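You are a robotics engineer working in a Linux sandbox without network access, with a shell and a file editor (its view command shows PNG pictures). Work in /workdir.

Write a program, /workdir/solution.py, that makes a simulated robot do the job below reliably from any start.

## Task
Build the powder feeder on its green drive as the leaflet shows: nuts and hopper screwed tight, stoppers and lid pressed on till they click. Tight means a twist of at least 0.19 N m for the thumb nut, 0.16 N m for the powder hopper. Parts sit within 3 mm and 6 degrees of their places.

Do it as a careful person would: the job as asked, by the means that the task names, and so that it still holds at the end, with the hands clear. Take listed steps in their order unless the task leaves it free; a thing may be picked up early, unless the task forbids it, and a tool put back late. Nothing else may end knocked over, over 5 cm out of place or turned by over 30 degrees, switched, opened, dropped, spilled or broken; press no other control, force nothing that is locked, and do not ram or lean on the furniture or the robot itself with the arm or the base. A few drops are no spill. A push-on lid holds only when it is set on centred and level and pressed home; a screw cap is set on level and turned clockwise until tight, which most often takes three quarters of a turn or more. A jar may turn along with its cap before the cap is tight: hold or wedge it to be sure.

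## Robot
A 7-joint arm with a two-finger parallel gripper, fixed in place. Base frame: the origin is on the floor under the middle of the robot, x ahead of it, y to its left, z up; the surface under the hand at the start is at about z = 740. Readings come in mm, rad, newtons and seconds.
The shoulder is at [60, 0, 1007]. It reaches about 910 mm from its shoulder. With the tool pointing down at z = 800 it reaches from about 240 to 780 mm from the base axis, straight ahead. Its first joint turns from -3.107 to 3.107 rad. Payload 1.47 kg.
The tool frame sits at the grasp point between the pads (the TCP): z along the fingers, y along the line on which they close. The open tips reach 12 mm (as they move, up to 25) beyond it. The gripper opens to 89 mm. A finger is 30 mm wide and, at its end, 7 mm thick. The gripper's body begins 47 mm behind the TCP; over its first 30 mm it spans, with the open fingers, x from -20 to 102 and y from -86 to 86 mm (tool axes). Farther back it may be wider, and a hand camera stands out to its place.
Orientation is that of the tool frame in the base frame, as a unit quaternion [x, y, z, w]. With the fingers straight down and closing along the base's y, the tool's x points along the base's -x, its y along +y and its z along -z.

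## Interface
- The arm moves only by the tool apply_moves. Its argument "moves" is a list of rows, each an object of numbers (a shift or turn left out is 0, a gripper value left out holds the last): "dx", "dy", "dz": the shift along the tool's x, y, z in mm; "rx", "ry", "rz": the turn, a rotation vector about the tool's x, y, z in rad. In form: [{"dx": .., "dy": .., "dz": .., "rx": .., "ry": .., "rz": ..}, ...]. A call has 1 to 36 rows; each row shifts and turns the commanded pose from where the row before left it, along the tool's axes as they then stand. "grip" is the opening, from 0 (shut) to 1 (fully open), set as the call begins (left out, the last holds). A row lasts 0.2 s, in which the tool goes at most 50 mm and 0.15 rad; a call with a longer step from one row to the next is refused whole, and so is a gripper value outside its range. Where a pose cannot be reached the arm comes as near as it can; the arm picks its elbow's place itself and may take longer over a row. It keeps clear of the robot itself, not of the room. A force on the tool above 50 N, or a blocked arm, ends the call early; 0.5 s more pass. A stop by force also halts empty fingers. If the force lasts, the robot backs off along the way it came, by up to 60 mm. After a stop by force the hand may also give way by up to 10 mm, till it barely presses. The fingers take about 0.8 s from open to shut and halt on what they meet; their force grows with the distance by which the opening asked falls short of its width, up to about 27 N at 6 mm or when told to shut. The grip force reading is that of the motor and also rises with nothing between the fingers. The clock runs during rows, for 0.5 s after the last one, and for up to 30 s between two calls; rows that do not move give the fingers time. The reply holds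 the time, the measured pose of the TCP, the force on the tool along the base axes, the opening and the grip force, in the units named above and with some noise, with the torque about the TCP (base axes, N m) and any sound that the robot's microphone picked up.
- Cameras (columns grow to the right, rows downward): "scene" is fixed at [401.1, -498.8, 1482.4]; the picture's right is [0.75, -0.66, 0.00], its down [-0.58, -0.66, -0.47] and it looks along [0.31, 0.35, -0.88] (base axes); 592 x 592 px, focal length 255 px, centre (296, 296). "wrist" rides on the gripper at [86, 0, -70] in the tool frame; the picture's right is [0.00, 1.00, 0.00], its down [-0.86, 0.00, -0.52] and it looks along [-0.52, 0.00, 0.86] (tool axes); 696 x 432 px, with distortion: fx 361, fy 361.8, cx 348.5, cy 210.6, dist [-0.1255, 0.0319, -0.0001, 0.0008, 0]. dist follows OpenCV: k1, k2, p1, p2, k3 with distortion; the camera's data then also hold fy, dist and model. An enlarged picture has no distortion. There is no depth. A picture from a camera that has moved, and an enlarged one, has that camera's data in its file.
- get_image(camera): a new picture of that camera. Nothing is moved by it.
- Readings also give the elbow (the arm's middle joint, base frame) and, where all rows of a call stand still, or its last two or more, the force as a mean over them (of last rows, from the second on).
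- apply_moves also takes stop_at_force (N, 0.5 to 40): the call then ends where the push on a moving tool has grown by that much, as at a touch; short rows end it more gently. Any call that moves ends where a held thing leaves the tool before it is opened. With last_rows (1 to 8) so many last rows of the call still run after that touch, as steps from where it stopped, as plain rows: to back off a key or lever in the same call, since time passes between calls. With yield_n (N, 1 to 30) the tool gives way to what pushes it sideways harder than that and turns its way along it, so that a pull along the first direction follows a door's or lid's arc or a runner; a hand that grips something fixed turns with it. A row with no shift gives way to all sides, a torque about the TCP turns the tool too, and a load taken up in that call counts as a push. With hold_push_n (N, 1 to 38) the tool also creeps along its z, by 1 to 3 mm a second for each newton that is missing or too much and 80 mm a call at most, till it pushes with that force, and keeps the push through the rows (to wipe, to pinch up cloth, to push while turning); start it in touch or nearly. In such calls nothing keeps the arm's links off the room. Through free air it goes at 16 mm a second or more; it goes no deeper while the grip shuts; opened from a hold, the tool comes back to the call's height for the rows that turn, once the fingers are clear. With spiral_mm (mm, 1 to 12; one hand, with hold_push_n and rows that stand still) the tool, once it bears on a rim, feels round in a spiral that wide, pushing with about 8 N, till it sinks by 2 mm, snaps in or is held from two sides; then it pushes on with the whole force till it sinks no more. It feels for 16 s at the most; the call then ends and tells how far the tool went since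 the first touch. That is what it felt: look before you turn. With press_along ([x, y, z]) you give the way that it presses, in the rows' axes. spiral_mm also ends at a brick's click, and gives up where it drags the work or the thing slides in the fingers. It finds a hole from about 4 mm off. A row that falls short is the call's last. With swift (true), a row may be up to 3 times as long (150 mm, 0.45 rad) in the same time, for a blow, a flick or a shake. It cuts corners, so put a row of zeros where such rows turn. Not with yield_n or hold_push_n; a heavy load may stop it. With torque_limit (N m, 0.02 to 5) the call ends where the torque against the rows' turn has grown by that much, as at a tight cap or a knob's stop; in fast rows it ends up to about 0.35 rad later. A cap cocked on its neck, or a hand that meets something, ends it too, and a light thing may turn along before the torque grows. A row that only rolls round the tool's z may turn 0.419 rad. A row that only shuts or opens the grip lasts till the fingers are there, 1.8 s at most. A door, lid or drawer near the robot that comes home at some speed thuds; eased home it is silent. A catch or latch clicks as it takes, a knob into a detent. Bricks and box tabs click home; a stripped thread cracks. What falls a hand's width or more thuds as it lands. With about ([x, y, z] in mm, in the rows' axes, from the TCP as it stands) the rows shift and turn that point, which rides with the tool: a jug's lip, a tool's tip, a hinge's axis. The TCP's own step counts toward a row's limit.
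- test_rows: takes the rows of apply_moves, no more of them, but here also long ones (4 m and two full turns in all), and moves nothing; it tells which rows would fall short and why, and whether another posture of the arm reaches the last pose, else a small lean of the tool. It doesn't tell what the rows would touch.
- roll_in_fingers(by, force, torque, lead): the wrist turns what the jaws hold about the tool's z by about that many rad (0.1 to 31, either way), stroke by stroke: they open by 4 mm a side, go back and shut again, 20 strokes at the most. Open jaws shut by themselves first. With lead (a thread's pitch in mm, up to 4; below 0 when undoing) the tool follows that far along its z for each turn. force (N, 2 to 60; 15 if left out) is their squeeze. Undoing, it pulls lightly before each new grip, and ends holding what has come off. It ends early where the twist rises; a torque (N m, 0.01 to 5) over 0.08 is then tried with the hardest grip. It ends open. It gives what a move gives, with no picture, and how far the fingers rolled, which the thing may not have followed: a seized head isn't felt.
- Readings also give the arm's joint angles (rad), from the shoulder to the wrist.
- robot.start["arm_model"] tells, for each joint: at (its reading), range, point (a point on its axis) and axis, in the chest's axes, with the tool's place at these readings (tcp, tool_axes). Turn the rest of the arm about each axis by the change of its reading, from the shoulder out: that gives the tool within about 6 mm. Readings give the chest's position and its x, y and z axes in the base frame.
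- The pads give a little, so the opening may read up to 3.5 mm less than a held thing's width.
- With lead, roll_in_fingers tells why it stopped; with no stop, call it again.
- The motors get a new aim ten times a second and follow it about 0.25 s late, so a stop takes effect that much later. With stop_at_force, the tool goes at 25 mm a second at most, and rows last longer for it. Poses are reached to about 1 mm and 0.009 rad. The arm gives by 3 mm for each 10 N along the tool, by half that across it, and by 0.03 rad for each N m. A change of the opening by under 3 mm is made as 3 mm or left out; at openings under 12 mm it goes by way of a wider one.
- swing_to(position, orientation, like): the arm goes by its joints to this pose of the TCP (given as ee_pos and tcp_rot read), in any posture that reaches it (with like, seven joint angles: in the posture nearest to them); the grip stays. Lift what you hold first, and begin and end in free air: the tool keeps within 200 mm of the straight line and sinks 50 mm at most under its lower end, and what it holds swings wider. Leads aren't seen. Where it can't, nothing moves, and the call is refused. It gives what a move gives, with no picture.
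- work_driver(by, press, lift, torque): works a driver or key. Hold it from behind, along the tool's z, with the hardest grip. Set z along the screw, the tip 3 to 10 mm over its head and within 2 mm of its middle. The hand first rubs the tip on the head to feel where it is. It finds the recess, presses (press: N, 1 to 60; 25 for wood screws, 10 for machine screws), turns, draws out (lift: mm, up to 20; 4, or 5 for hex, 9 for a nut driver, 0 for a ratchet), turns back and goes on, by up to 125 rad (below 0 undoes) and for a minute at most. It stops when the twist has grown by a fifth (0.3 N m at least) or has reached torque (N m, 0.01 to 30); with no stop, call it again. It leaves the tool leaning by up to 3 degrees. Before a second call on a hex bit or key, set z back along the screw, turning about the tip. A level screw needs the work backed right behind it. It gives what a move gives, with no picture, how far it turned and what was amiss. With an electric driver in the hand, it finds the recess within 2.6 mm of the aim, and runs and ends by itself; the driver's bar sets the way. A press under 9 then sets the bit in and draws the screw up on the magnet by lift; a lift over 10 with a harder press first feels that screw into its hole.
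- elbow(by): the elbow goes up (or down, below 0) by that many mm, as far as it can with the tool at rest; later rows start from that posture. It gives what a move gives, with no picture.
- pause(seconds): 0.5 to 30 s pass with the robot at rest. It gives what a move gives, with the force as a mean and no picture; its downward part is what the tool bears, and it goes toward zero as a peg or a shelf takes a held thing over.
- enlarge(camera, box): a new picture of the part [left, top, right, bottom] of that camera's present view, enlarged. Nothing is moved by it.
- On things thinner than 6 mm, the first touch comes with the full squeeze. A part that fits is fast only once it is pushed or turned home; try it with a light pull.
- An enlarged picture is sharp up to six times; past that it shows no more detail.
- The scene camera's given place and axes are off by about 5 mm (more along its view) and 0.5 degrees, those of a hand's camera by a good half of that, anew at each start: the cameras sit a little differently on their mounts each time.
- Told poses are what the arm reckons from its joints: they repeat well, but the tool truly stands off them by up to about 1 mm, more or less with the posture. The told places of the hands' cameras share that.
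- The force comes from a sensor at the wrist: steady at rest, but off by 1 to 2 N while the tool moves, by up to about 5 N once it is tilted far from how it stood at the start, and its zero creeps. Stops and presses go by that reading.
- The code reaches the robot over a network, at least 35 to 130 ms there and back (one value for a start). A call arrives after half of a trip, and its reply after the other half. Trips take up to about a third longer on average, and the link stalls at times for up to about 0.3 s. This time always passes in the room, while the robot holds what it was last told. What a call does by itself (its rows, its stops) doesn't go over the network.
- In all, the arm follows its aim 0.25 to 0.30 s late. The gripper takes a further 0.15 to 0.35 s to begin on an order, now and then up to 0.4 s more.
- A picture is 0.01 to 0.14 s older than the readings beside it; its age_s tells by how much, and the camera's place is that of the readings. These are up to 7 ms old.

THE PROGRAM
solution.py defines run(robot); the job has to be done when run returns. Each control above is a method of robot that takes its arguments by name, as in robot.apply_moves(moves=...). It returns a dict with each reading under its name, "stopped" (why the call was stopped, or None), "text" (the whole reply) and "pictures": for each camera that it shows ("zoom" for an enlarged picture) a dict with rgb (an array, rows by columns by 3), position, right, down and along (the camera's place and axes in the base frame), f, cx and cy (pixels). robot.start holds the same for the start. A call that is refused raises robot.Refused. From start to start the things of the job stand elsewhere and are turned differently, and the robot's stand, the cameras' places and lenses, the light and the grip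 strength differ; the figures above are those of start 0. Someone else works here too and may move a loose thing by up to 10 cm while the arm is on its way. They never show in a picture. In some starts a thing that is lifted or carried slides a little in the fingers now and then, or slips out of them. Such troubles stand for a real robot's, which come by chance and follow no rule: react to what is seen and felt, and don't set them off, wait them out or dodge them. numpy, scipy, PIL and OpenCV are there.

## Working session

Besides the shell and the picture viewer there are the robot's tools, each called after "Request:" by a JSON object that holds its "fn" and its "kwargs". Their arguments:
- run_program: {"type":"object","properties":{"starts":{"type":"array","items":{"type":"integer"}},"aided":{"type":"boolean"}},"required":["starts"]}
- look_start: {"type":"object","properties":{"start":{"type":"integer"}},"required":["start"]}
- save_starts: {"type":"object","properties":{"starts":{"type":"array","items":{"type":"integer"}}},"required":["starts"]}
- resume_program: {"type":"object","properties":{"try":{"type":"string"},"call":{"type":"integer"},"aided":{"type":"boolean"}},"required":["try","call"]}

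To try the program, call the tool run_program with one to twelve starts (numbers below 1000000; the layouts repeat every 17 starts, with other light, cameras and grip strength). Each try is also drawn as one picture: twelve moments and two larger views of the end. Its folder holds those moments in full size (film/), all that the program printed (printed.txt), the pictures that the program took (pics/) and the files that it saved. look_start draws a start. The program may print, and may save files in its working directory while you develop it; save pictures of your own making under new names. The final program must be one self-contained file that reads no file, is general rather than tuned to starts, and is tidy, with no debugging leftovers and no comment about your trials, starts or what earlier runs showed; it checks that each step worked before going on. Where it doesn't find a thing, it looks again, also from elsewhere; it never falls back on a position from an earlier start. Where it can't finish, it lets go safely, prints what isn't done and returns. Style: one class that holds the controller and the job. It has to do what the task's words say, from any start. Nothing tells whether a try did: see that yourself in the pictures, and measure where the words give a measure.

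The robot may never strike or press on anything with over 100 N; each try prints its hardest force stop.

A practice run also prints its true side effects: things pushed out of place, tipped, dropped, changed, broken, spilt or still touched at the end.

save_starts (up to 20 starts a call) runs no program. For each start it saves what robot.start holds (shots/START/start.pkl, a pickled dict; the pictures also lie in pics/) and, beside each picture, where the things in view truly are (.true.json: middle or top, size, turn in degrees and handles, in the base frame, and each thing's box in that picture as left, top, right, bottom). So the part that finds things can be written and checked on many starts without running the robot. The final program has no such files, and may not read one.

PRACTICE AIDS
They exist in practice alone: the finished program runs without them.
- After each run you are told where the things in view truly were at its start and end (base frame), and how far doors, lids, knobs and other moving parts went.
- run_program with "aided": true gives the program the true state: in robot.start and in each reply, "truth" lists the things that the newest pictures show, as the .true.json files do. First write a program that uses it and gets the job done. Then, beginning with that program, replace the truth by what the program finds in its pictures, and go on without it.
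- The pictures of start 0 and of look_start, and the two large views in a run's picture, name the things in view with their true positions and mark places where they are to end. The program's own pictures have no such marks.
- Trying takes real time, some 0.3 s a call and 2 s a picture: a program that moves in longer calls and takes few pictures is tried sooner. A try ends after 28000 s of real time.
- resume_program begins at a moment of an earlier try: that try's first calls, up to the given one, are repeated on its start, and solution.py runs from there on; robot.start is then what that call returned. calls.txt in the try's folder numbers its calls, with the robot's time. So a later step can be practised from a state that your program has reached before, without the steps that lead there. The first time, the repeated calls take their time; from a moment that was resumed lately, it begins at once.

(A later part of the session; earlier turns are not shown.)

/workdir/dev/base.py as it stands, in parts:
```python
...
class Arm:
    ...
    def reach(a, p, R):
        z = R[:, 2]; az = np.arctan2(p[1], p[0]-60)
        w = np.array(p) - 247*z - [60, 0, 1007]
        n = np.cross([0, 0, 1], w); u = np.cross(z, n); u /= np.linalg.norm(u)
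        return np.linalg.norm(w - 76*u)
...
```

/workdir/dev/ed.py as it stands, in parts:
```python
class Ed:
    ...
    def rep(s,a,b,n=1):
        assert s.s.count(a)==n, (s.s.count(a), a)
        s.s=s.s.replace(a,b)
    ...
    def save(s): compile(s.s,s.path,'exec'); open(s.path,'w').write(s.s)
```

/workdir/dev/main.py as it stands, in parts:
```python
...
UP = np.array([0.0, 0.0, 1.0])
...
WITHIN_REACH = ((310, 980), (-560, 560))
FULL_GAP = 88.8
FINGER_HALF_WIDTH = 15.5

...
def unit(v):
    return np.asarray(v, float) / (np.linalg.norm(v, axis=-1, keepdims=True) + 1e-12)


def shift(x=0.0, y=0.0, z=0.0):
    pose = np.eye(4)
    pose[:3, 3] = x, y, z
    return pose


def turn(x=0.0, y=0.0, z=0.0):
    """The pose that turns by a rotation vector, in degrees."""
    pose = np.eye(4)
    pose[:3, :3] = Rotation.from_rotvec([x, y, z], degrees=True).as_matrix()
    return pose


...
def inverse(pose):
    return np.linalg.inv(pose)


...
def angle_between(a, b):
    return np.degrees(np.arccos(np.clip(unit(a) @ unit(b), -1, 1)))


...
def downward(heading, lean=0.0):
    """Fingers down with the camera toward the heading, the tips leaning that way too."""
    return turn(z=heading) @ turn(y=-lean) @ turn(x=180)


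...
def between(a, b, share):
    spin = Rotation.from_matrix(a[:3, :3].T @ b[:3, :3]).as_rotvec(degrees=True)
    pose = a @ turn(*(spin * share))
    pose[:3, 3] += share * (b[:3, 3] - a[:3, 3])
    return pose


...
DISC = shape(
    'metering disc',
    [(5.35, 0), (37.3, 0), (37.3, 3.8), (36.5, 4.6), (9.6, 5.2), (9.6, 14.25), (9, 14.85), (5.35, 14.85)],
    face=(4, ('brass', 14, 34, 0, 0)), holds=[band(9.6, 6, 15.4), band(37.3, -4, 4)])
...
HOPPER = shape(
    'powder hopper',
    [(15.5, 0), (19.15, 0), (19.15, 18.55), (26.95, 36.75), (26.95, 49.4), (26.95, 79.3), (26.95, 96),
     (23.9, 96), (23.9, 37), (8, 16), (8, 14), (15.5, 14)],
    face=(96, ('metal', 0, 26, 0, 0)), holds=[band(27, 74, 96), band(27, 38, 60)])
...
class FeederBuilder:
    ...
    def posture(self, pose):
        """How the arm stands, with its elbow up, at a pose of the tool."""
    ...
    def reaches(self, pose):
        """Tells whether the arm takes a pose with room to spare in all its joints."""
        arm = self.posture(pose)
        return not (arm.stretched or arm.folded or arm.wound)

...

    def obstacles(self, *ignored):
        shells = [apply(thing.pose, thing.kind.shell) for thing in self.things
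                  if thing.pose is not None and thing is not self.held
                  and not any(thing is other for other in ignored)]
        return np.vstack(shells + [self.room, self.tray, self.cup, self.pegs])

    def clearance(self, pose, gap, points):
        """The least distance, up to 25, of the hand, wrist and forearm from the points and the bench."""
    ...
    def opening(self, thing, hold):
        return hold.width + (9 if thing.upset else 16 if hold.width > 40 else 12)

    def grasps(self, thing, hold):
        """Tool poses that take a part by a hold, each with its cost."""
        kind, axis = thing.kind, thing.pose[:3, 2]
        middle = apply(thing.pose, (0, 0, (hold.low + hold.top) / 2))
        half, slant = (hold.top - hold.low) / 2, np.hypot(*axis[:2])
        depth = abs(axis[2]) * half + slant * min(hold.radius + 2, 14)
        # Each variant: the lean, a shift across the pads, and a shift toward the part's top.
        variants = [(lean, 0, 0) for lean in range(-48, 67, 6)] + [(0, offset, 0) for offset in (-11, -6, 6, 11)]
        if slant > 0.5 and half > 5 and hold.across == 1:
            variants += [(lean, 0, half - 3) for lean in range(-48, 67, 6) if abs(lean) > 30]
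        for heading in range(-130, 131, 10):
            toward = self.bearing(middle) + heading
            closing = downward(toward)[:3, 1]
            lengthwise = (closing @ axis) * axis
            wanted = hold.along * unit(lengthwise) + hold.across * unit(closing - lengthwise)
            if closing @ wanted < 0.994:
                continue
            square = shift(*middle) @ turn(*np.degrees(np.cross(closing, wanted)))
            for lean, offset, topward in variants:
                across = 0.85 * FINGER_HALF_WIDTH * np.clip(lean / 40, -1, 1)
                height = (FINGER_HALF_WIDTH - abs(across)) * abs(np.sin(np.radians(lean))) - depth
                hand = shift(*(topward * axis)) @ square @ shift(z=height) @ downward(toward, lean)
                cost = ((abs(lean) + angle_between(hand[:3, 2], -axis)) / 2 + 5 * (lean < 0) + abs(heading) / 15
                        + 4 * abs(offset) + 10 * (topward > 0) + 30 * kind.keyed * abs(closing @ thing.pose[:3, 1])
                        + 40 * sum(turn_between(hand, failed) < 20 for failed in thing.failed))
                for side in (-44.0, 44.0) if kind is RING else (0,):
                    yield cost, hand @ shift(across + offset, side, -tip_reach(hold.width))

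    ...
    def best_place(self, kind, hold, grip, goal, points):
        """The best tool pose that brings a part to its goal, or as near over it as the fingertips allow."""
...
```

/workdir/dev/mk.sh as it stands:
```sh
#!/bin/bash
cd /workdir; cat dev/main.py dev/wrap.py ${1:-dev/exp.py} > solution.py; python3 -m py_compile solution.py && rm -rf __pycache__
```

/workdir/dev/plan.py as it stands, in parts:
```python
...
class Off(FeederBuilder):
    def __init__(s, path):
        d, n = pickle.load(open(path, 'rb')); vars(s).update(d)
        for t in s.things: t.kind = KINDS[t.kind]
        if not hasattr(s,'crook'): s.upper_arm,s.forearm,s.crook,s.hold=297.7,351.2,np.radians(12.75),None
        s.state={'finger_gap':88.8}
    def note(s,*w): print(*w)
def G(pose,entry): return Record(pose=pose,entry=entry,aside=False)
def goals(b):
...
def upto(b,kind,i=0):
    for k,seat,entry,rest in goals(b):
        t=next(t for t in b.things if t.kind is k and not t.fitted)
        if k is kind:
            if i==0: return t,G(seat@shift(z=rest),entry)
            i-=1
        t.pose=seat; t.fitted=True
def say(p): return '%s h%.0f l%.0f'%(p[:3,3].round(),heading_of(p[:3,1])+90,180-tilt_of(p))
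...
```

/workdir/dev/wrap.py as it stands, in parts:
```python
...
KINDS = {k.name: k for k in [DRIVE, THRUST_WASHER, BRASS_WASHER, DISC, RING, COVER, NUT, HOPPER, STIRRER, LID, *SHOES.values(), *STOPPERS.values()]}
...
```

```bash
cd /workdir; grep -h -E "metering disc" runs/024_start130/log.txt runs/029_start164/log.txt runs/028_start150/log.txt | head -20; grep -A12 "PICK metering" runs/028_start150/log.txt | grep -E "grasp|second"; cat > dev/t1.py <<'E'
from plan import *
b=Off('/workdir/runs/029_start164/state_finding.pkl')
t,goal=upto(b,DISC)
for o in b.things: print(o.kind.name,o.pose[:3,3].round())
hold=DISC.holds[0]
opts=sorted(b.grasps(t,hold),key=lambda o:o[0])
ok=[(c,p) for c,p in opts if b.reaches(p) and b.reaches(shift(z=32)@p)]
print(len(opts),len(ok))
gap=b.opening(t,hold)
hop=[o for o in b.things if o.kind is HOPPER][0]
for c,p in ok[:30]:
    pts=b.obstacles()
    print(round(c),say(p),[round(b.clearance(shift(z=h)@p,gap,q),1) for h in (0,4,8) for q in (b.obstacles(t),b.obstacles(t,hop))], b.best_place(DISC,hold,inverse(p)@t.pose,goal,b.obstacles(t)) is not None)
E
cd dev; ./py t1.py
```

```text
found metering disc [ 836. -382.  744.] 0.0 0.64
found metering disc [ 836. -380.  744.] 0.0 0.64
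PICK metering disc
first metering disc [ 836.06 -381.39  740.82] 0.94
second metering disc [ 835.97 -381.07  740.51] [ 836.02 -381.23  740.89] 0.0 0.78 0.23
in hand metering disc [-0.02  0.09  0.05] [-0.01  0.08 -0.01] 0.79
in hand metering disc [ 0.34  0.   -0.27] [-0.05 -0.15 -0.05] 0.7
height metering disc [ 0.36 -0.48  1.4 ] [ 0.36 -0.48  1.25] 0.77
found metering disc [ 836. -382.  744.] 0.0 0.0 0.64
found metering disc [ 834. -380.  744.] 0.0 0.0 0.64
found metering disc [ 836. -382.  740.] 0.0 0.0 0.65
found metering disc [ 836. -382.  740.] 0.0 0.0 0.64
found metering disc [ 834. -380.  744.] 0.0 0.0 0.64
found metering disc [ 836. -382.  740.] 0.0 0.0 0.65
found metering disc [ 834. -380.  744.] 0.0 0.0 0.64
found metering disc [ 834. -380.  744.] 0.0 0.0 0.64
found metering disc [ 836. -382.  740.] 0.0 0.0 0.65
found metering disc [ 836. -382.  740.] 0.0 0.0 0.64
found metering disc [ 834. -380.  744.] 0.0 0.0 0.65
found metering disc [ 836. -382.  740.] 0.0 0.0 0.65
second metering disc [ 828.02 -374.47  741.75] [ 828.12 -374.45  741.81] 0.0 0.84 0.16
grasp [ 821.8  -372.64  776.36] -15.99 42.0 0.0 19.2 54.57 0.0 False
drive [649. -81. 780.]
chamber cover [ 530. -224.  740.]
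chamber ring [ 698. -270.  740.]
metering disc [ 834. -380.  744.]
powder hopper [ 636. -400.  740.]
hopper lid [774. 218. 740.]
stirrer [784. 118. 744.]
white thrust washer [649. -81. 784.]
white shoe [608.  80. 740.]
red stopper [608. 230. 752.]
blue stopper [608. 180. 752.]
brass washer [660. 130. 768.]
brass washer [660.  80. 768.]
thumb nut [692. 182. 760.]
thumb nut [674. 232. 760.]
black shoe [608. 128. 744.]
648 0
```

```bash
cd /workdir; dev/lg 024_start130 | grep -A22 "PICK metering" | cut -c1-220; cat > dev/t1.py <<'E'
from plan import *
import glob
for r in ('029_start164','028_start150','024_start130'):
  b=Off(f'/workdir/runs/{r}/state_finding.pkl')
  t,goal=upto(b,DISC)
  print(r,b.shoulder,b.upper_arm,b.forearm,b.wrist_back,b.wrist_aside,t.pose[:3,3])
  hold=DISC.holds[0]
  opts=sorted(b.grasps(t,hold),key=lambda o:o[0])
  res=[]
  for c,p in opts:
    a=b.posture(p); a2=b.posture(shift(z=32)@p)
    res.append((round(np.linalg.norm(a.wrist-b.shoulder)-b.upper_arm-b.forearm,1),round(np.linalg.norm(a2.wrist-b.shoulder)-b.upper_arm-b.forearm,1),a.folded,a2.folded,a.wound,round(c),say(p)))
  for x in sorted(res)[:40]:
    if x[0]<-3: print(x)
E
cd dev; ./py t1.py | head -80
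```

```text
PICK metering disc
 #47 {13, 'grip': 1.0} [ 781.1 -353.8 847.9] F [ 0.2 0.3 -0.2] Mz -0.01 gap 88.8 
first metering disc [ 836.06 -381.39 740.82] 0.94
 #49 {7} [ 828.3 -377.8 802.7] F [-0.1 0.5 -0.4] Mz -0.04 gap 88.8 
second metering disc [ 835.97 -381.07 740.51] [ 836.02 -381.23 740.89] 0.0 0.78 0.23
 true [ 836. -381. 748.] [740. 756.] tilt 0 yaw 75.0
grasp [ 828.85 -377.72 775.14] -26.16 45.0
 #51 {4, 'grip': 0.35} [ 828.7 -377.7 802.4] F [ 0. 0.6 -0.6] Mz -0.05 gap 30.8 
 #52 {3} [ 828.4 -378.1 789.2] F [ 0.1 0.8 -0.5] Mz -0.06 gap 30.8 
 #53 {7, 'stop_at_force': 5} [ 829. -378.3 776.3] F [-0.2 0.6 -0.5] Mz -0.03 gap 30.8 
 #54 {4, 'grip': 0.0} [ 829.1 -378.3 776.3] F [ 0.4 0.6 -0.2] Mz -0.08 gap 18.4 
in hand metering disc [-0.02 0.09 0.05] [-0.01 0.08 -0.01] 0.79
 true [ 836. -382. 748.] [740. 756.] tilt 0 yaw 75.0 in tool [-14.5 0.28 25.53]
 #56 {6} [ 828.2 -378. 808.2] F [-0.1 0.5 -2.7] Mz -0.04 gap 18.4 
 (real s 8.93 )
 #57 {27} [643.4 -78.4 852.2] F [-0.2 0.4 -2.8] Mz -0.04 gap 18.4 
in hand metering disc [ 0.34 0. -0.27] [-0.05 -0.15 -0.05] 0.7
 true [651. -79. 824.] [816. 832.] tilt 1 yaw 95.0 in tool [-14.68 -0.44 25.25]
place [642.73 -79. 823.31] -6.38 45.08
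 #59 {3} [643.4 -78.9 841. ] F [ 0. 0.4 -2.5] Mz -0.04 gap 18.4 
 #60 {3} [643.4 -78.9 841. ] F [-0.2 0.5 -2.6] Mz -0.04 gap 18.4 
 #61 {3} [642.8 -79.4 841.4] F [-0.2 0.4 -2.7] Mz -0.03 gap 18.4 
 #62 {21, 'stop_at_force': 5} [643. -79.2 824.1] F [-0.1 0.6 -0.5] Mz -0.04 gap 18.4 stopped in row 21: TOUCH
029_start164 [  60.1    0.  1007.2] 297.6503317653115 351.18113559814117 246.82343999999998 75.95503780746604 [ 834. -380.  744.]
(np.float64(-18.6), np.float64(-24.0), np.True_, np.True_, np.False_, 48, '[ 826. -376.  778.] h-26 l48')
(np.float64(-9.2), np.float64(-15.8), np.True_, np.True_, np.False_, 49, '[ 825. -377.  778.] h-16 l48')
(np.float64(-9.2), np.float64(-15.8), np.True_, np.True_, np.False_, 49, '[ 826. -374.  778.] h-36 l48')
(np.float64(-7.6), np.float64(-11.6), np.False_, np.False_, np.False_, 42, '[ 828. -377.  779.] h-26 l42')
(np.float64(-7.3), np.float64(-12.7), np.False_, np.False_, np.False_, 68, '[ 817. -381.  774.] h4 l66')
(np.float64(-7.3), np.float64(-12.7), np.False_, np.False_, np.False_, 68, '[ 825. -366.  774.] h-56 l66')
(np.float64(-6.2), np.float64(-11.4), np.False_, np.False_, np.False_, 67, '[ 817. -378.  774.] h-6 l66')
(np.float64(-6.2), np.float64(-11.4), np.False_, np.False_, np.False_, 67, '[ 822. -368.  774.] h-46 l66')
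(np.float64(-5.7), np.float64(-10.4), np.False_, np.False_, np.False_, 49, '[ 825. -379.  778.] h-6 l48')
(np.float64(-5.7), np.float64(-10.4), np.False_, np.False_, np.False_, 49, '[ 828. -373.  778.] h-46 l48')
(np.float64(-5.1), np.float64(-8.9), np.False_, np.False_, np.False_, 43, '[ 828. -378.  779.] h-16 l42')
(np.float64(-5.1), np.float64(-8.9), np.False_, np.False_, np.False_, 43, '[ 829. -376.  779.] h-36 l42')
(np.float64(-4.0), np.float64(-9.4), np.False_, np.False_, np.False_, 62, '[ 819. -381.  776.] h4 l60')
(np.float64(-4.0), np.float64(-9.4), np.False_, np.False_, np.False_, 62, '[ 826. -368.  776.] h-56 l60')
028_start150 [  60.1    0.  1007.1] 297.69907624982653 351.1955295843044 246.83856 75.93541283940716 [ 828. -374.  744.]
(np.float64(-26.6), np.float64(-32.0), np.True_, np.True_, np.False_, 48, '[ 820. -370.  778.] h-26 l48')
(np.float64(-15.6), np.float64(-19.7), np.True_, np.True_, np.False_, 42, '[ 822. -371.  779.] h-26 l42')
(np.float64(-14.1), np.float64(-18.9), np.False_, np.False_, np.False_, 67, '[ 811. -372.  774.] h-6 l66')
(np.float64(-14.1), np.float64(-18.9), np.False_, np.False_, np.False_, 67, '[ 816. -362.  774.] h-46 l66')
(np.float64(-13.7), np.float64(-19.0), np.False_, np.False_, np.False_, 68, '[ 811. -375.  774.] h4 l66')
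(np.float64(-13.7), np.float64(-19.0), np.False_, np.False_, np.False_, 68, '[ 818. -360.  774.] h-56 l66')
(np.float64(-12.5), np.float64(-16.5), np.False_, np.False_, np.False_, 43, '[ 822. -372.  779.] h-16 l42')
(np.float64(-12.5), np.float64(-16.5), np.False_, np.False_, np.False_, 43, '[ 823. -370.  779.] h-36 l42')
(np.float64(-10.6), np.float64(-16.0), np.False_, np.False_, np.False_, 49, '[ 819. -373.  778.] h-6 l48')
(np.float64(-10.6), np.float64(-16.0), np.False_, np.False_, np.False_, 49, '[ 821. -367.  778.] h-46 l48')
(np.float64(-10.1), np.float64(-15.3), np.False_, np.False_, np.False_, 62, '[ 813. -375.  776.] h4 l60')
(np.float64(-10.1), np.float64(-15.3), np.False_, np.False_, np.False_, 62, '[ 820. -362.  776.] h-56 l60')
(np.float64(-9.1), np.float64(-18.4), np.True_, np.True_, np.False_, 49, '[ 819. -371.  778.] h-16 l48')
(np.float64(-9.1), np.float64(-18.4), np.True_, np.True_, np.False_, 49, '[ 820. -369.  778.] h-36 l48')
(np.float64(-7.7), np.float64(-12.5), np.False_, np.False_, np.False_, 56, '[ 816. -375.  777.] h4 l54')
(np.float64(-7.7), np.float64(-12.5), np.False_, np.False_, np.False_, 56, '[ 821. -364.  777.] h-56 l54')
(np.float64(-5.9), np.float64(-9.4), np.False_, np.False_, np.False_, 43, '[ 821. -373.  779.] h-6 l42')
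(np.float64(-5.9), np.float64(-9.4), np.False_, np.False_, np.False_, 43, '[ 823. -369.  779.] h-46 l42')
(np.float64(-4.8), np.float64(-7.6), np.True_, np.True_, np.True_, 67, '[ 812. -369.  774.] h-16 l66')
(np.float64(-4.8), np.float64(-7.6), np.True_, np.True_, np.True_, 67, '[ 814. -364.  774.] h-36 l66')
(np.float64(-4.2), np.float64(-8.0), np.False_, np.False_, np.False_, 50, '[ 819. -375.  778.] h4 l48')
(np.float64(-4.2), np.float64(-8.0), np.False_, np.False_, np.False_, 50, '[ 823. -366.  778.] h-56 l48')
(np.float64(-3.4), np.float64(-9.5), np.False_, np.False_, np.False_, 61, '[ 813. -372.  776.] h-6 l60')
(np.float64(-3.4), np.float64(-9.5), np.False_, np.False_, np.False_, 61, '[ 818. -364.  776.] h-46 l60')
(np.float64(-3.3), np.float64(-10.8), np.False_, np.False_, np.False_, 55, '[ 816. -373.  777.] h-6 l54')
(np.float64(-3.3), np.float64(-10.8), np.False_, np.False_, np.False_, 55, '[ 820. -365.  777.] h-46 l54')
(np.float64(-3.3), np.float64(-5.6), np.True_, np.True_, np.True_, 66, '[ 813. -367.  774.] h-26 l66')
024_start130 [  60.1   -0.1 1006.9] 297.7 351.2 246.82735999999997 76.03043075178778 [ 836. -380.  744.]Traceback (most recent call last):
  File "/workdir/dev/t1.py", line 8, in <module>
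    opts=sorted(b.grasps(t,hold),key=lambda o:o[0])
  File "/workdir/dev/main.py", line 1263, in grasps
    + 40 * sum(turn_between(hand, failed) < 20 for failed in thing.failed))
                                                             ^^^^^^^^^^^^
AttributeError: 'types.SimpleNamespace' object has no attribute 'failed'
```

```bash
cd /workdir; cat > dev/t1.py <<'E'
from plan import *
b=Off(f'/workdir/runs/029_start164/state_finding.pkl')
for z in (775,779):
 for lean in range(39,52):
  p=shift(828.85,-377.72,z)@downward(-26.16,lean); a=b.posture(p); a2=b.posture(shift(z=32)@p)
  print(z,lean,round(np.linalg.norm(a.wrist-b.shoulder)-b.upper_arm-b.forearm,1),round(np.linalg.norm(a2.wrist-b.shoulder)-b.upper_arm-b.forearm,1),a.folded,a2.folded,round(angle_between(a.along,p[:3,2])),round(angle_between(a2.along,p[:3,2])))
E
cd dev; ./py t1.py | head -80; cd ..; grep -A14 "PICK metering" runs/024_start130/log.txt | grep -o "q3/7.*" ; ls shots | head -40
```

```text
775 39 -0.6 -4.2 False False 28 27
775 40 -2.6 -6.3 False False 24 25
775 41 -4.4 -8.4 False False 22 22
775 42 -6.1 -10.3 False False 19 20
775 43 -7.8 -12.2 True True 17 18
775 44 -9.3 -13.9 True True 15 16
775 45 -10.7 -15.5 True True 13 13
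775 46 -12.1 -17.1 True True 11 12
775 47 -13.3 -18.5 True True 9 10
775 48 -14.4 -19.9 True True 7 8
775 49 -15.4 -21.1 True True 5 6
775 50 -16.3 -22.2 True True 3 4
775 51 -17.1 -23.2 True True 2 3
779 39 -1.2 -4.5 False False 28 27
779 40 -3.1 -6.7 False False 24 25
779 41 -5.0 -8.8 False False 22 22
779 42 -6.7 -10.7 False False 19 20
779 43 -8.4 -12.6 True True 17 18
779 44 -10.0 -14.4 True True 15 16
779 45 -11.4 -16.0 True True 13 14
779 46 -12.8 -17.6 True True 11 12
779 47 -14.0 -19.1 True True 9 10
779 48 -15.2 -20.4 True True 7 8
779 49 -16.2 -21.7 True True 5 6
779 50 -17.2 -22.8 True True 3 4
779 51 -18.0 -23.9 True True 2 3
q3/7 -0.41 -0.17 mean force: [0.24, 0.27, -0.39]
q3/7 -0.29 -0.3 mean force: [0.23, 0.6, -0.35]
q3/7 -0.3 -0.28 mean force: [0.03, 0.58, -0.6]
q3/7 -0.29 -0.28 mean force: [0.15, 0.61, -0.58]
q3/7 -0.29 -0.27 
q3/7 -0.29 -0.27 mean force: [0.1, 0.65, -0.36]
0
1
10
11
12
13
14
15
16
2
3
4
5
6
7
8
9
```

```bash
cd /workdir; cat dev/ed.py; grep -n "reaches\|stretched\|folded\|\.wound" dev/main.py; for d in runs/*; do [ -f $d/state_finding.pkl ] && s=${d##*start} && echo "$((s%17)) $d"; done | sort -n -k1,1 -k2,2r | awk '!seen[$1]++'
```

```text
class Ed:
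    def __init__(s, path='/workdir/dev/main.py'): s.path=path; s.s=open(path).read()
    def rep(s,a,b,n=1):
        assert s.s.count(a)==n, (s.s.count(a), a)
        s.s=s.s.replace(a,b)
    def between(s,a,b,new):
        assert s.s.count(a)==1, (s.s.count(a), a)
        i=s.s.index(a); j=s.s.index(b,i); s.s=s.s[:i]+new+s.s[j:]
    def save(s): compile(s.s,s.path,'exec'); open(s.path,'w').write(s.s)
846:        return Record(wrist=wrist, along=along, stretched=reach > self.upper_arm + self.forearm - 9,
847:                      folded=along @ axis > 0.95 or downturn < -0.1, wound=aside @ pose[:3, 0] < -0.92)
849:    def reaches(self, pose):
852:        return not (arm.stretched or arm.folded or arm.wound)
859:            if arm.stretched:
861:            elif arm.folded:
1278:            if not (self.reaches(pose) and self.reaches(shift(z=rise) @ pose)):
1374:                free = all(self.reaches(stop) and self.clearance(stop, 0, near) > 1 for stop in stops)
0 runs/026_start136
1 runs/030_start171
2 runs/030_start172
3 runs/030_start173
4 runs/028_start157
5 runs/030_start175
6 runs/027_start142
7 runs/027_start143
8 runs/029_start161
9 runs/029_start162
10 runs/028_start146
11 runs/029_start164
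12 runs/029_start165
13 runs/024_start132
14 runs/028_start150
15 runs/024_start134
16 runs/028_start152
```

```bash
cd /workdir; cp dev/main.py dev/main_v5.py; cat > dev/t1.py <<'E'
from ed import Ed
e=Ed()
e.between("        return Record(wrist=wrist, along=along, stretched","    def obstacles(self", '''        return Record(wrist=wrist, along=along, slack=self.upper_arm + self.forearm - reach,
                      bend=angle_between(along, axis) * (downturn > -0.1), wound=aside @ pose[:3, 0] < -0.92)

    def strain(self, pose):
        """What a pose costs for leaving the arm nearly stretched or the wrist nearly straight; infinite out of reach."""
        arm = self.posture(pose)
        if arm.slack < 3 or arm.bend < 9 or arm.wound:
            return np.inf
        return 100 * (arm.slack < EASY_SLACK) + 60 * (arm.bend < EASY_BEND)

    def eased(self, pose):
        """The pose, drawn toward the shoulder and righted till it does not strain the arm."""
        inward = unit((self.shoulder - pose[:3, 3]) * (1, 1, 0))
        for _ in range(100):
            arm = self.posture(pose)
            if arm.slack < EASY_SLACK:
                pose = shift(*(3 * inward)) @ pose
            elif arm.bend < EASY_BEND:
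                pose = pose @ turn(*(2 * unit(np.cross(UP, inward @ pose[:3, :3]))))
            else:
                break
        return pose

''')
e.rep("FULL_GAP = 88.8\n","EASY_SLACK, EASY_BEND = 9.0, 18.0\nFULL_GAP = 88.8\n")
e.rep("""            if not (self.reaches(pose) and self.reaches(shift(z=rise) @ pose)):
                continue
""","""            cost += self.strain(pose)
            if cost >= best.cost or self.strain(shift(z=rise) @ pose) == np.inf:
                continue
""")
e.rep("free = all(self.reaches(stop) and self","free = all(self.strain(stop) < np.inf and self")
e.rep("variants = [(lean, 0, 0) for lean in range(-48, 67, 6)] + [(0, offset, 0) for offset in (-11, -6, 6, 11)]",
"variants = [(lean, 0, 0) for lean in (*range(-48, 67, 6), 39, 45)]\n        variants += [(0, offset, 0) for offset in (-11, -6, 6, 11)]")
e.save()
E
cd dev; ./py t1.py; sed -n '/def cheapest/,/return None if/p' main.py
```

```text
    def cheapest(self, options, gap, points, rise=0.0, lift=0.0, price=0.0, least=1.0, sequel=lambda pose: 0.0):
        """The best of some (cost, pose) options that clears the points by the least room, or None.

        The arm has to reach the pose and that much rise over it, and the way straight down has to be
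        free. The fingertips may stand just over what lies beneath them, and the pose may be lifted for
        that, at a price for each mm. The sequel tells what else a pose will cost.
        """
        best, ahead = Record(pose=None, cost=np.inf), shift(z=tip_reach(gap - 14) - tip_reach(gap))
        for cost, pose in sorted(options, key=lambda option: option[0]):
            if cost >= best.cost:
                break
            cost += self.strain(pose)
            if cost >= best.cost or self.strain(shift(z=rise) @ pose) == np.inf:
                continue
            near = points[np.linalg.norm(points - apply(pose, (0, 0, -170)), axis=1) < 350]
            afar = np.linalg.norm((near - apply(pose, (0, 0, tip_reach(gap))))[:, :2], axis=1) > gap / 2 + 35
            for height in np.arange(0, lift + 0.1, 1.5):
                lifted = shift(z=height) @ pose
                floor = lowest_tip(lifted @ ahead, gap) - 0.5
                if floor < BENCH or cost + price * height >= best.cost:
                    continue
                beside = near[afar | (near[:, 2] > floor)]
                room = self.clearance(lifted @ ahead, gap, beside)
                total = cost + price * height + 3 * max(10 - room, 0) + 20 * max(3 - room, 0)
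                if room > least and total < best.cost and all(
                        self.clearance(shift(z=over) @ lifted @ ahead, gap, beside) > 0 for over in range(10, 91, 10)):
                    total += sequel(lifted)
                    if total < best.cost:
                        best = Record(pose=lifted, cost=total, lift=height)
                if room + lift - height < 0:
                    break
        return None if best.pose is None else best
```

```bash
cd /workdir; cat > dev/t1.py <<'E'
from ed import Ed
e=Ed()
e.rep("""            cost += self.strain(pose)
            if cost >= best.cost or self.strain(shift(z=rise) @ pose) == np.inf:
                continue
""","""            cost += self.strain(pose)
            if cost < best.cost and rise:
                cost += self.strain(shift(z=rise) @ pose) / 2
            if cost >= best.cost:
                continue
""")
e.rep("return np.inf if place is None else slant * place.cost","return np.inf if place is None else max(slant * place.cost, self.strain(place.pose))")
e.save()
E
cd dev; ./py t1.py; python3 - <<'E'
s=open('/workdir/dev/plan.py').read()
s=s.replace("        for t in s.things: t.kind = KINDS[t.kind]\n","        for t in s.things:\n            t.kind = KINDS[t.kind]\n            for k,v in dict(failed=[],misses=[],upset=False).items(): vars(t).setdefault(k,v)\n        for k in ('tray','cup','pegs','bare'): vars(s).setdefault(k,np.zeros((1,3)))\n")
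open('/workdir/dev/plan.py','w').write(s)
E
(./py plan.py 026_start136 030_start171 030_start172 030_start173 028_start157 030_start175 027_start142 027_start143 029_start161 > /tmp/p1.txt 2>&1 &); ./py plan.py 029_start162 028_start146 029_start164 029_start165 024_start132 028_start150 024_start134 028_start152 > /tmp/p2.txt 2>&1; sleep 20; cat /tmp/p1.txt /tmp/p2.txt | awk '/start|NONE|Error/ {print; next} {for(i=1;i<=NF;i++) if($i ~ /^c[0-9]+$/){c=substr($i,2)+0; if(c>55) print}}' | cut -c1-200
```

```text
026_start136 1160 2109 64 29 4276
030_start171 1713 1813 13 29 5485
030_start172 1726 1862 27 29 5396
030_start173 1713 1862 18 29 5544
028_start157 1082 1814 13 29 5340
metering dis c121 [ 787. -406.  785.] h-49 l36 | view [ 743. -383.  850.] h-29 l20 hc14 | to [646. -82. 829.] h31 l36 | z 850>850>806 817>901>859 0.3 0.0 0.2s
030_start175 1689 1862 14 29 5452
027_start142 1228 2060 38 29 4210
027_start143 1143 2069 35 29 4276
029_start161 1211 1814 26 29 5449
029_start162 1166 1814 16 29 5379
028_start146 1164 1814 14 29 5368
029_start164 1104 1814 16 29 5228
metering dis c147 [ 827. -376.  778.] h-26 l45 | view [ 781. -355.  847.] h-26 l24 hc25 | to [642. -84. 822.] h24 l45 | z 847>847>805 810>882>852 0.2 0.0 0.3s
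029_start165 1128 1777 19 29 5536
024_start132 1080 1 1 1 4259
028_start150 993 1814 18 29 5365
024_start134 1024 1 1 1 4259
028_start152 1160 1814 40 29 5508
```

```bash
cd /workdir; dev/mk.sh; tail -8 solution.py
```

```text
    for t in T or ():
        if any(n in t['name'] for n in names): log('TRUE', t['name'], t['centre'], 'tilt', t['tilt'], 'yaw', t['yaw'])
def run(robot):
    b = Dev(Spy(robot))
    try: b.run()
    except Exception:
        import traceback; log(traceback.format_exc()); print(traceback.format_exc()[-600:])
    b.robot.get_image(camera='scene'); b.wide_view()
```

Request:
{"fn": "run_program", "kwargs": {"starts": [198,191,201,203], "aided": true}}

```text
start 198: the program ran to its end; ended at 1508 s after 525 calls; force stops 0; side effects: none; picture: runs/031_start198/film.png
truly, at the start (base frame, mm): white thrust washer middle [712.0, 85.0, 771.0], turned 90.0 degrees; metering disc middle [836.0, -381.0, 748.0], turned 75.0 degrees; chamber ring middle [700.0, -270.0, 753.0], turned 65.0 degrees; chamber cover middle [515.0, -224.0, 752.0], turned -95.0 degrees; brass washer middle [660.0, 80.0, 771.0], turned 90.0 degrees; brass washer middle [660.0, 130.0, 771.0], turned 90.0 degrees; spreader shoe middle [608.0, 80.0, 760.0], turned 90.0 degrees; suction shoe middle [608.0, 130.0, 760.0], turned 90.0 degrees; stirrer middle [785.0, 120.0, 795.0], turned 90.0 degrees; thumb nut middle [691.0, 183.0, 770.0], turned 66.0 degrees; thumb nut middle [675.0, 232.0, 770.0], turned 89.0 degrees; gas stopper middle [608.0, 180.0, 768.0], turned 90.0 degrees; outlet stopper middle [608.0, 230.0, 768.0], turned 90.0 degrees; powder hopper middle [636.0, -399.0, 788.0], turned -69.0 degrees; hopper lid middle [774.0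, 221.0, 757.0], turned 112.0 degrees
truly, at the end (base frame, mm): chamber ring middle [650.0, -79.0, 793.0], turned 55.0 degrees; chamber cover middle [650.0, -80.0, 818.0], turned -90.0 degrees; brass washer middle [651.0, -18.0, 816.0], turned 74.0 degrees; brass washer middle [650.0, -141.0, 816.0], turned 63.0 degrees; spreader shoe middle [624.0, -64.0, 812.0], turned 20.0 degrees; suction shoe middle [624.0, -97.0, 812.0], turned 80.0 degrees; thumb nut middle [650.0, -19.0, 826.0], turned 48.0 degrees; thumb nut middle [650.0, -141.0, 826.0], turned -77.0 degrees; gas stopper middle [613.0, -22.0, 820.0], turned 80.0 degrees; outlet stopper middle [613.0, -138.0, 820.0], turned 60.0 degrees; powder hopper middle [666.0, -81.0, 864.0], turned -40.0 degrees; hopper lid middle [666.0, -81.0, 921.0], turned 95.0 degrees
Looking again: the chamber cover slipped out of the fingers.
Looking again: the chamber cover slipped out of the fingers.
The feeder is built.

start 191: the program ran to its end; ended at 1363 s after 482 calls; force stops 0; side effects: none; picture: runs/031_start191/film.png
truly, at the start (base frame, mm): white thrust washer middle [712.0, 85.0, 771.0], turned 90.0 degrees; metering disc middle [791.0, -412.0, 748.0], turned 90.0 degrees; chamber ring middle [756.0, -239.0, 753.0], turned 65.0 degrees; chamber cover middle [545.0, -253.0, 752.0], turned -59.0 degrees; brass washer middle [660.0, 80.0, 771.0], turned 90.0 degrees; brass washer middle [660.0, 130.0, 771.0], turned 90.0 degrees; spreader shoe middle [608.0, 80.0, 760.0], turned 90.0 degrees; suction shoe middle [608.0, 130.0, 760.0], turned 90.0 degrees; stirrer middle [785.0, 120.0, 795.0], turned 90.0 degrees; thumb nut middle [698.0, 185.0, 770.0], turned 103.0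 degrees; thumb nut middle [650.0, 167.0, 770.0], turned 93.0 degrees; gas stopper middle [608.0, 180.0, 768.0], turned 90.0 degrees; outlet stopper middle [608.0, 230.0, 768.0], turned 90.0 degrees; powder hopper middle [680.0, -369.0, 788.0], turned -73.0 degrees; hopper lid middle [803.0, 230.0, 757.0], turned 70.0 degrees
truly, at the end (base frame, mm): chamber cover middle [651.0, -80.0, 818.0], turned -90.0 degrees; brass washer middle [650.0, -141.0, 816.0], turned 65.0 degrees; brass washer middle [650.0, -19.0, 816.0], turned 135.0 degrees; spreader shoe middle [625.0, -62.0, 812.0], turned 121.0 degrees; suction shoe middle [625.0, -97.0, 812.0], turned 80.0 degrees; thumb nut middle [650.0, -19.0, 826.0], turned 93.0 degrees; thumb nut middle [650.0, -141.0, 826.0], turned -89.0 degrees; gas stopper middle [614.0, -22.0, 821.0], turned 90.0 degrees; outlet stopper middle [614.0, -138.0, 820.0], turned 37.0 degrees; powder hopper middle [667.0, -80.0, 864.0], turned -37.0 degrees; hopper lid middle [667.0, -80.0, 922.0], turned 50.0 degrees
The feeder is built.

start 201: the program ran to its end; ended at 1277 s after 437 calls; force stops 0; side effects: none; picture: runs/031_start201/film.png
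truly, at the start (base frame, mm): white thrust washer middle [712.0, 85.0, 771.0], turned 90.0 degrees; metering disc middle [828.0, -374.0, 748.0], turned 126.0 degrees; chamber ring middle [748.0, -200.0, 753.0], turned 86.0 degrees; chamber cover middle [498.0, -268.0, 752.0], turned -51.0 degrees; brass washer middle [660.0, 80.0, 771.0], turned 90.0 degrees; brass washer middle [660.0, 130.0, 771.0], turned 90.0 degrees; spreader shoe middle [608.0, 80.0, 760.0], turned 90.0 degrees; suction shoe middle [608.0, 130.0, 760.0], turned 90.0 degrees; stirrer middle [785.0, 120.0, 795.0], turned 90.0 degrees; thumb nut middle [697.0, 166.0, 770.0], turned 93.0 degrees; thumb nut middle [646.0, 174.0, 770.0], turned 72.0 degrees; gas stopper middle [608.0, 180.0, 768.0], turned 90.0 degrees; outlet stopper middle [608.0, 230.0, 768.0], turned 90.0 degrees; powder hopper middle [645.0, -324.0, 788.0], turned -67.0 degrees; hopper lid middle [853.0, 217.0, 757.0], turned 78.0 degrees
truly, at the end (base frame, mm): chamber cover middle [650.0, -79.0, 818.0], turned -90.0 degrees; brass washer middle [651.0, -141.0, 816.0], turned 63.0 degrees; brass washer middle [650.0, -19.0, 816.0], turned 104.0 degrees; spreader shoe middle [625.0, -63.0, 812.0], turned 20.0 degrees; suction shoe middle [625.0, -97.0, 812.0], turned 80.0 degrees; thumb nut middle [650.0, -19.0, 826.0], turned 61.0 degrees; thumb nut middle [650.0, -141.0, 826.0], turned -98.0 degrees; gas stopper middle [614.0, -21.0, 820.0], turned 81.0 degrees; outlet stopper middle [613.0, -137.0, 820.0], turned 60.0 degrees; powder hopper middle [666.0, -80.0, 864.0], turned -40.0 degrees; hopper lid middle [666.0, -80.0, 921.0], turned 58.0 degrees
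The feeder is built.

start 203: the program ran to its end; ended at 1319 s after 455 calls; force stops 0; side effects: none; picture: runs/031_start203/film.png
truly, at the start (base frame, mm): white thrust washer middle [712.0, 85.0, 771.0], turned 90.0 degrees; metering disc middle [779.0, -374.0, 748.0], turned 88.0 degrees; chamber ring middle [774.0, -209.0, 753.0], turned 62.0 degrees; chamber cover middle [576.0, -273.0, 752.0], turned -61.0 degrees; brass washer middle [660.0, 80.0, 771.0], turned 90.0 degrees; brass washer middle [660.0, 130.0, 771.0], turned 90.0 degrees; spreader shoe middle [608.0, 80.0, 760.0], turned 90.0 degrees; suction shoe middle [608.0, 130.0, 760.0], turned 90.0 degrees; stirrer middle [785.0, 120.0, 795.0], turned 90.0 degrees; thumb nut middle [685.0, 185.0, 770.0], turned 92.0 degrees; thumb nut middle [684.0, 230.0, 770.0], turned 111.0 degrees; powder hopper middle [684.0, -438.0, 788.0], turned -80.0 degrees; hopper lid middle [796.0, 198.0, 757.0], turned 74.0 degrees; locating pin middle [570.0, -511.0, 763.0], turned 90.0 degrees; brass bush middle [616.0, -511.0, 764.0], turned 90.0 degrees; locating pin middle [570.0, -557.0, 763.0], turned 90.0 degrees
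truly, at the end (base frame, mm): chamber cover middle [650.0, -80.0, 818.0], turned -90.0 degrees; brass washer middle [651.0, -141.0, 816.0], turned 66.0 degrees; brass washer middle [651.0, -19.0, 816.0], turned 72.0 degrees; spreader shoe middle [625.0, -63.0, 812.0], turned 20.0 degrees; suction shoe middle [625.0, -97.0, 812.0], turned 80.0 degrees; thumb nut middle [650.0, -19.0, 826.0], turned 64.0 degrees; thumb nut middle [650.0, -141.0, 826.0], turned -59.0 degrees; gas stopper middle [614.0, -22.0, 820.0], turned 81.0 degrees; outlet stopper middle [613.0, -138.0, 820.0], turned 59.0 degrees; powder hopper middle [666.0, -80.0, 864.0], turned -53.0 degrees; hopper lid middle [667.0, -80.0, 922.0], turned 54.0 degrees
The feeder is built.
```

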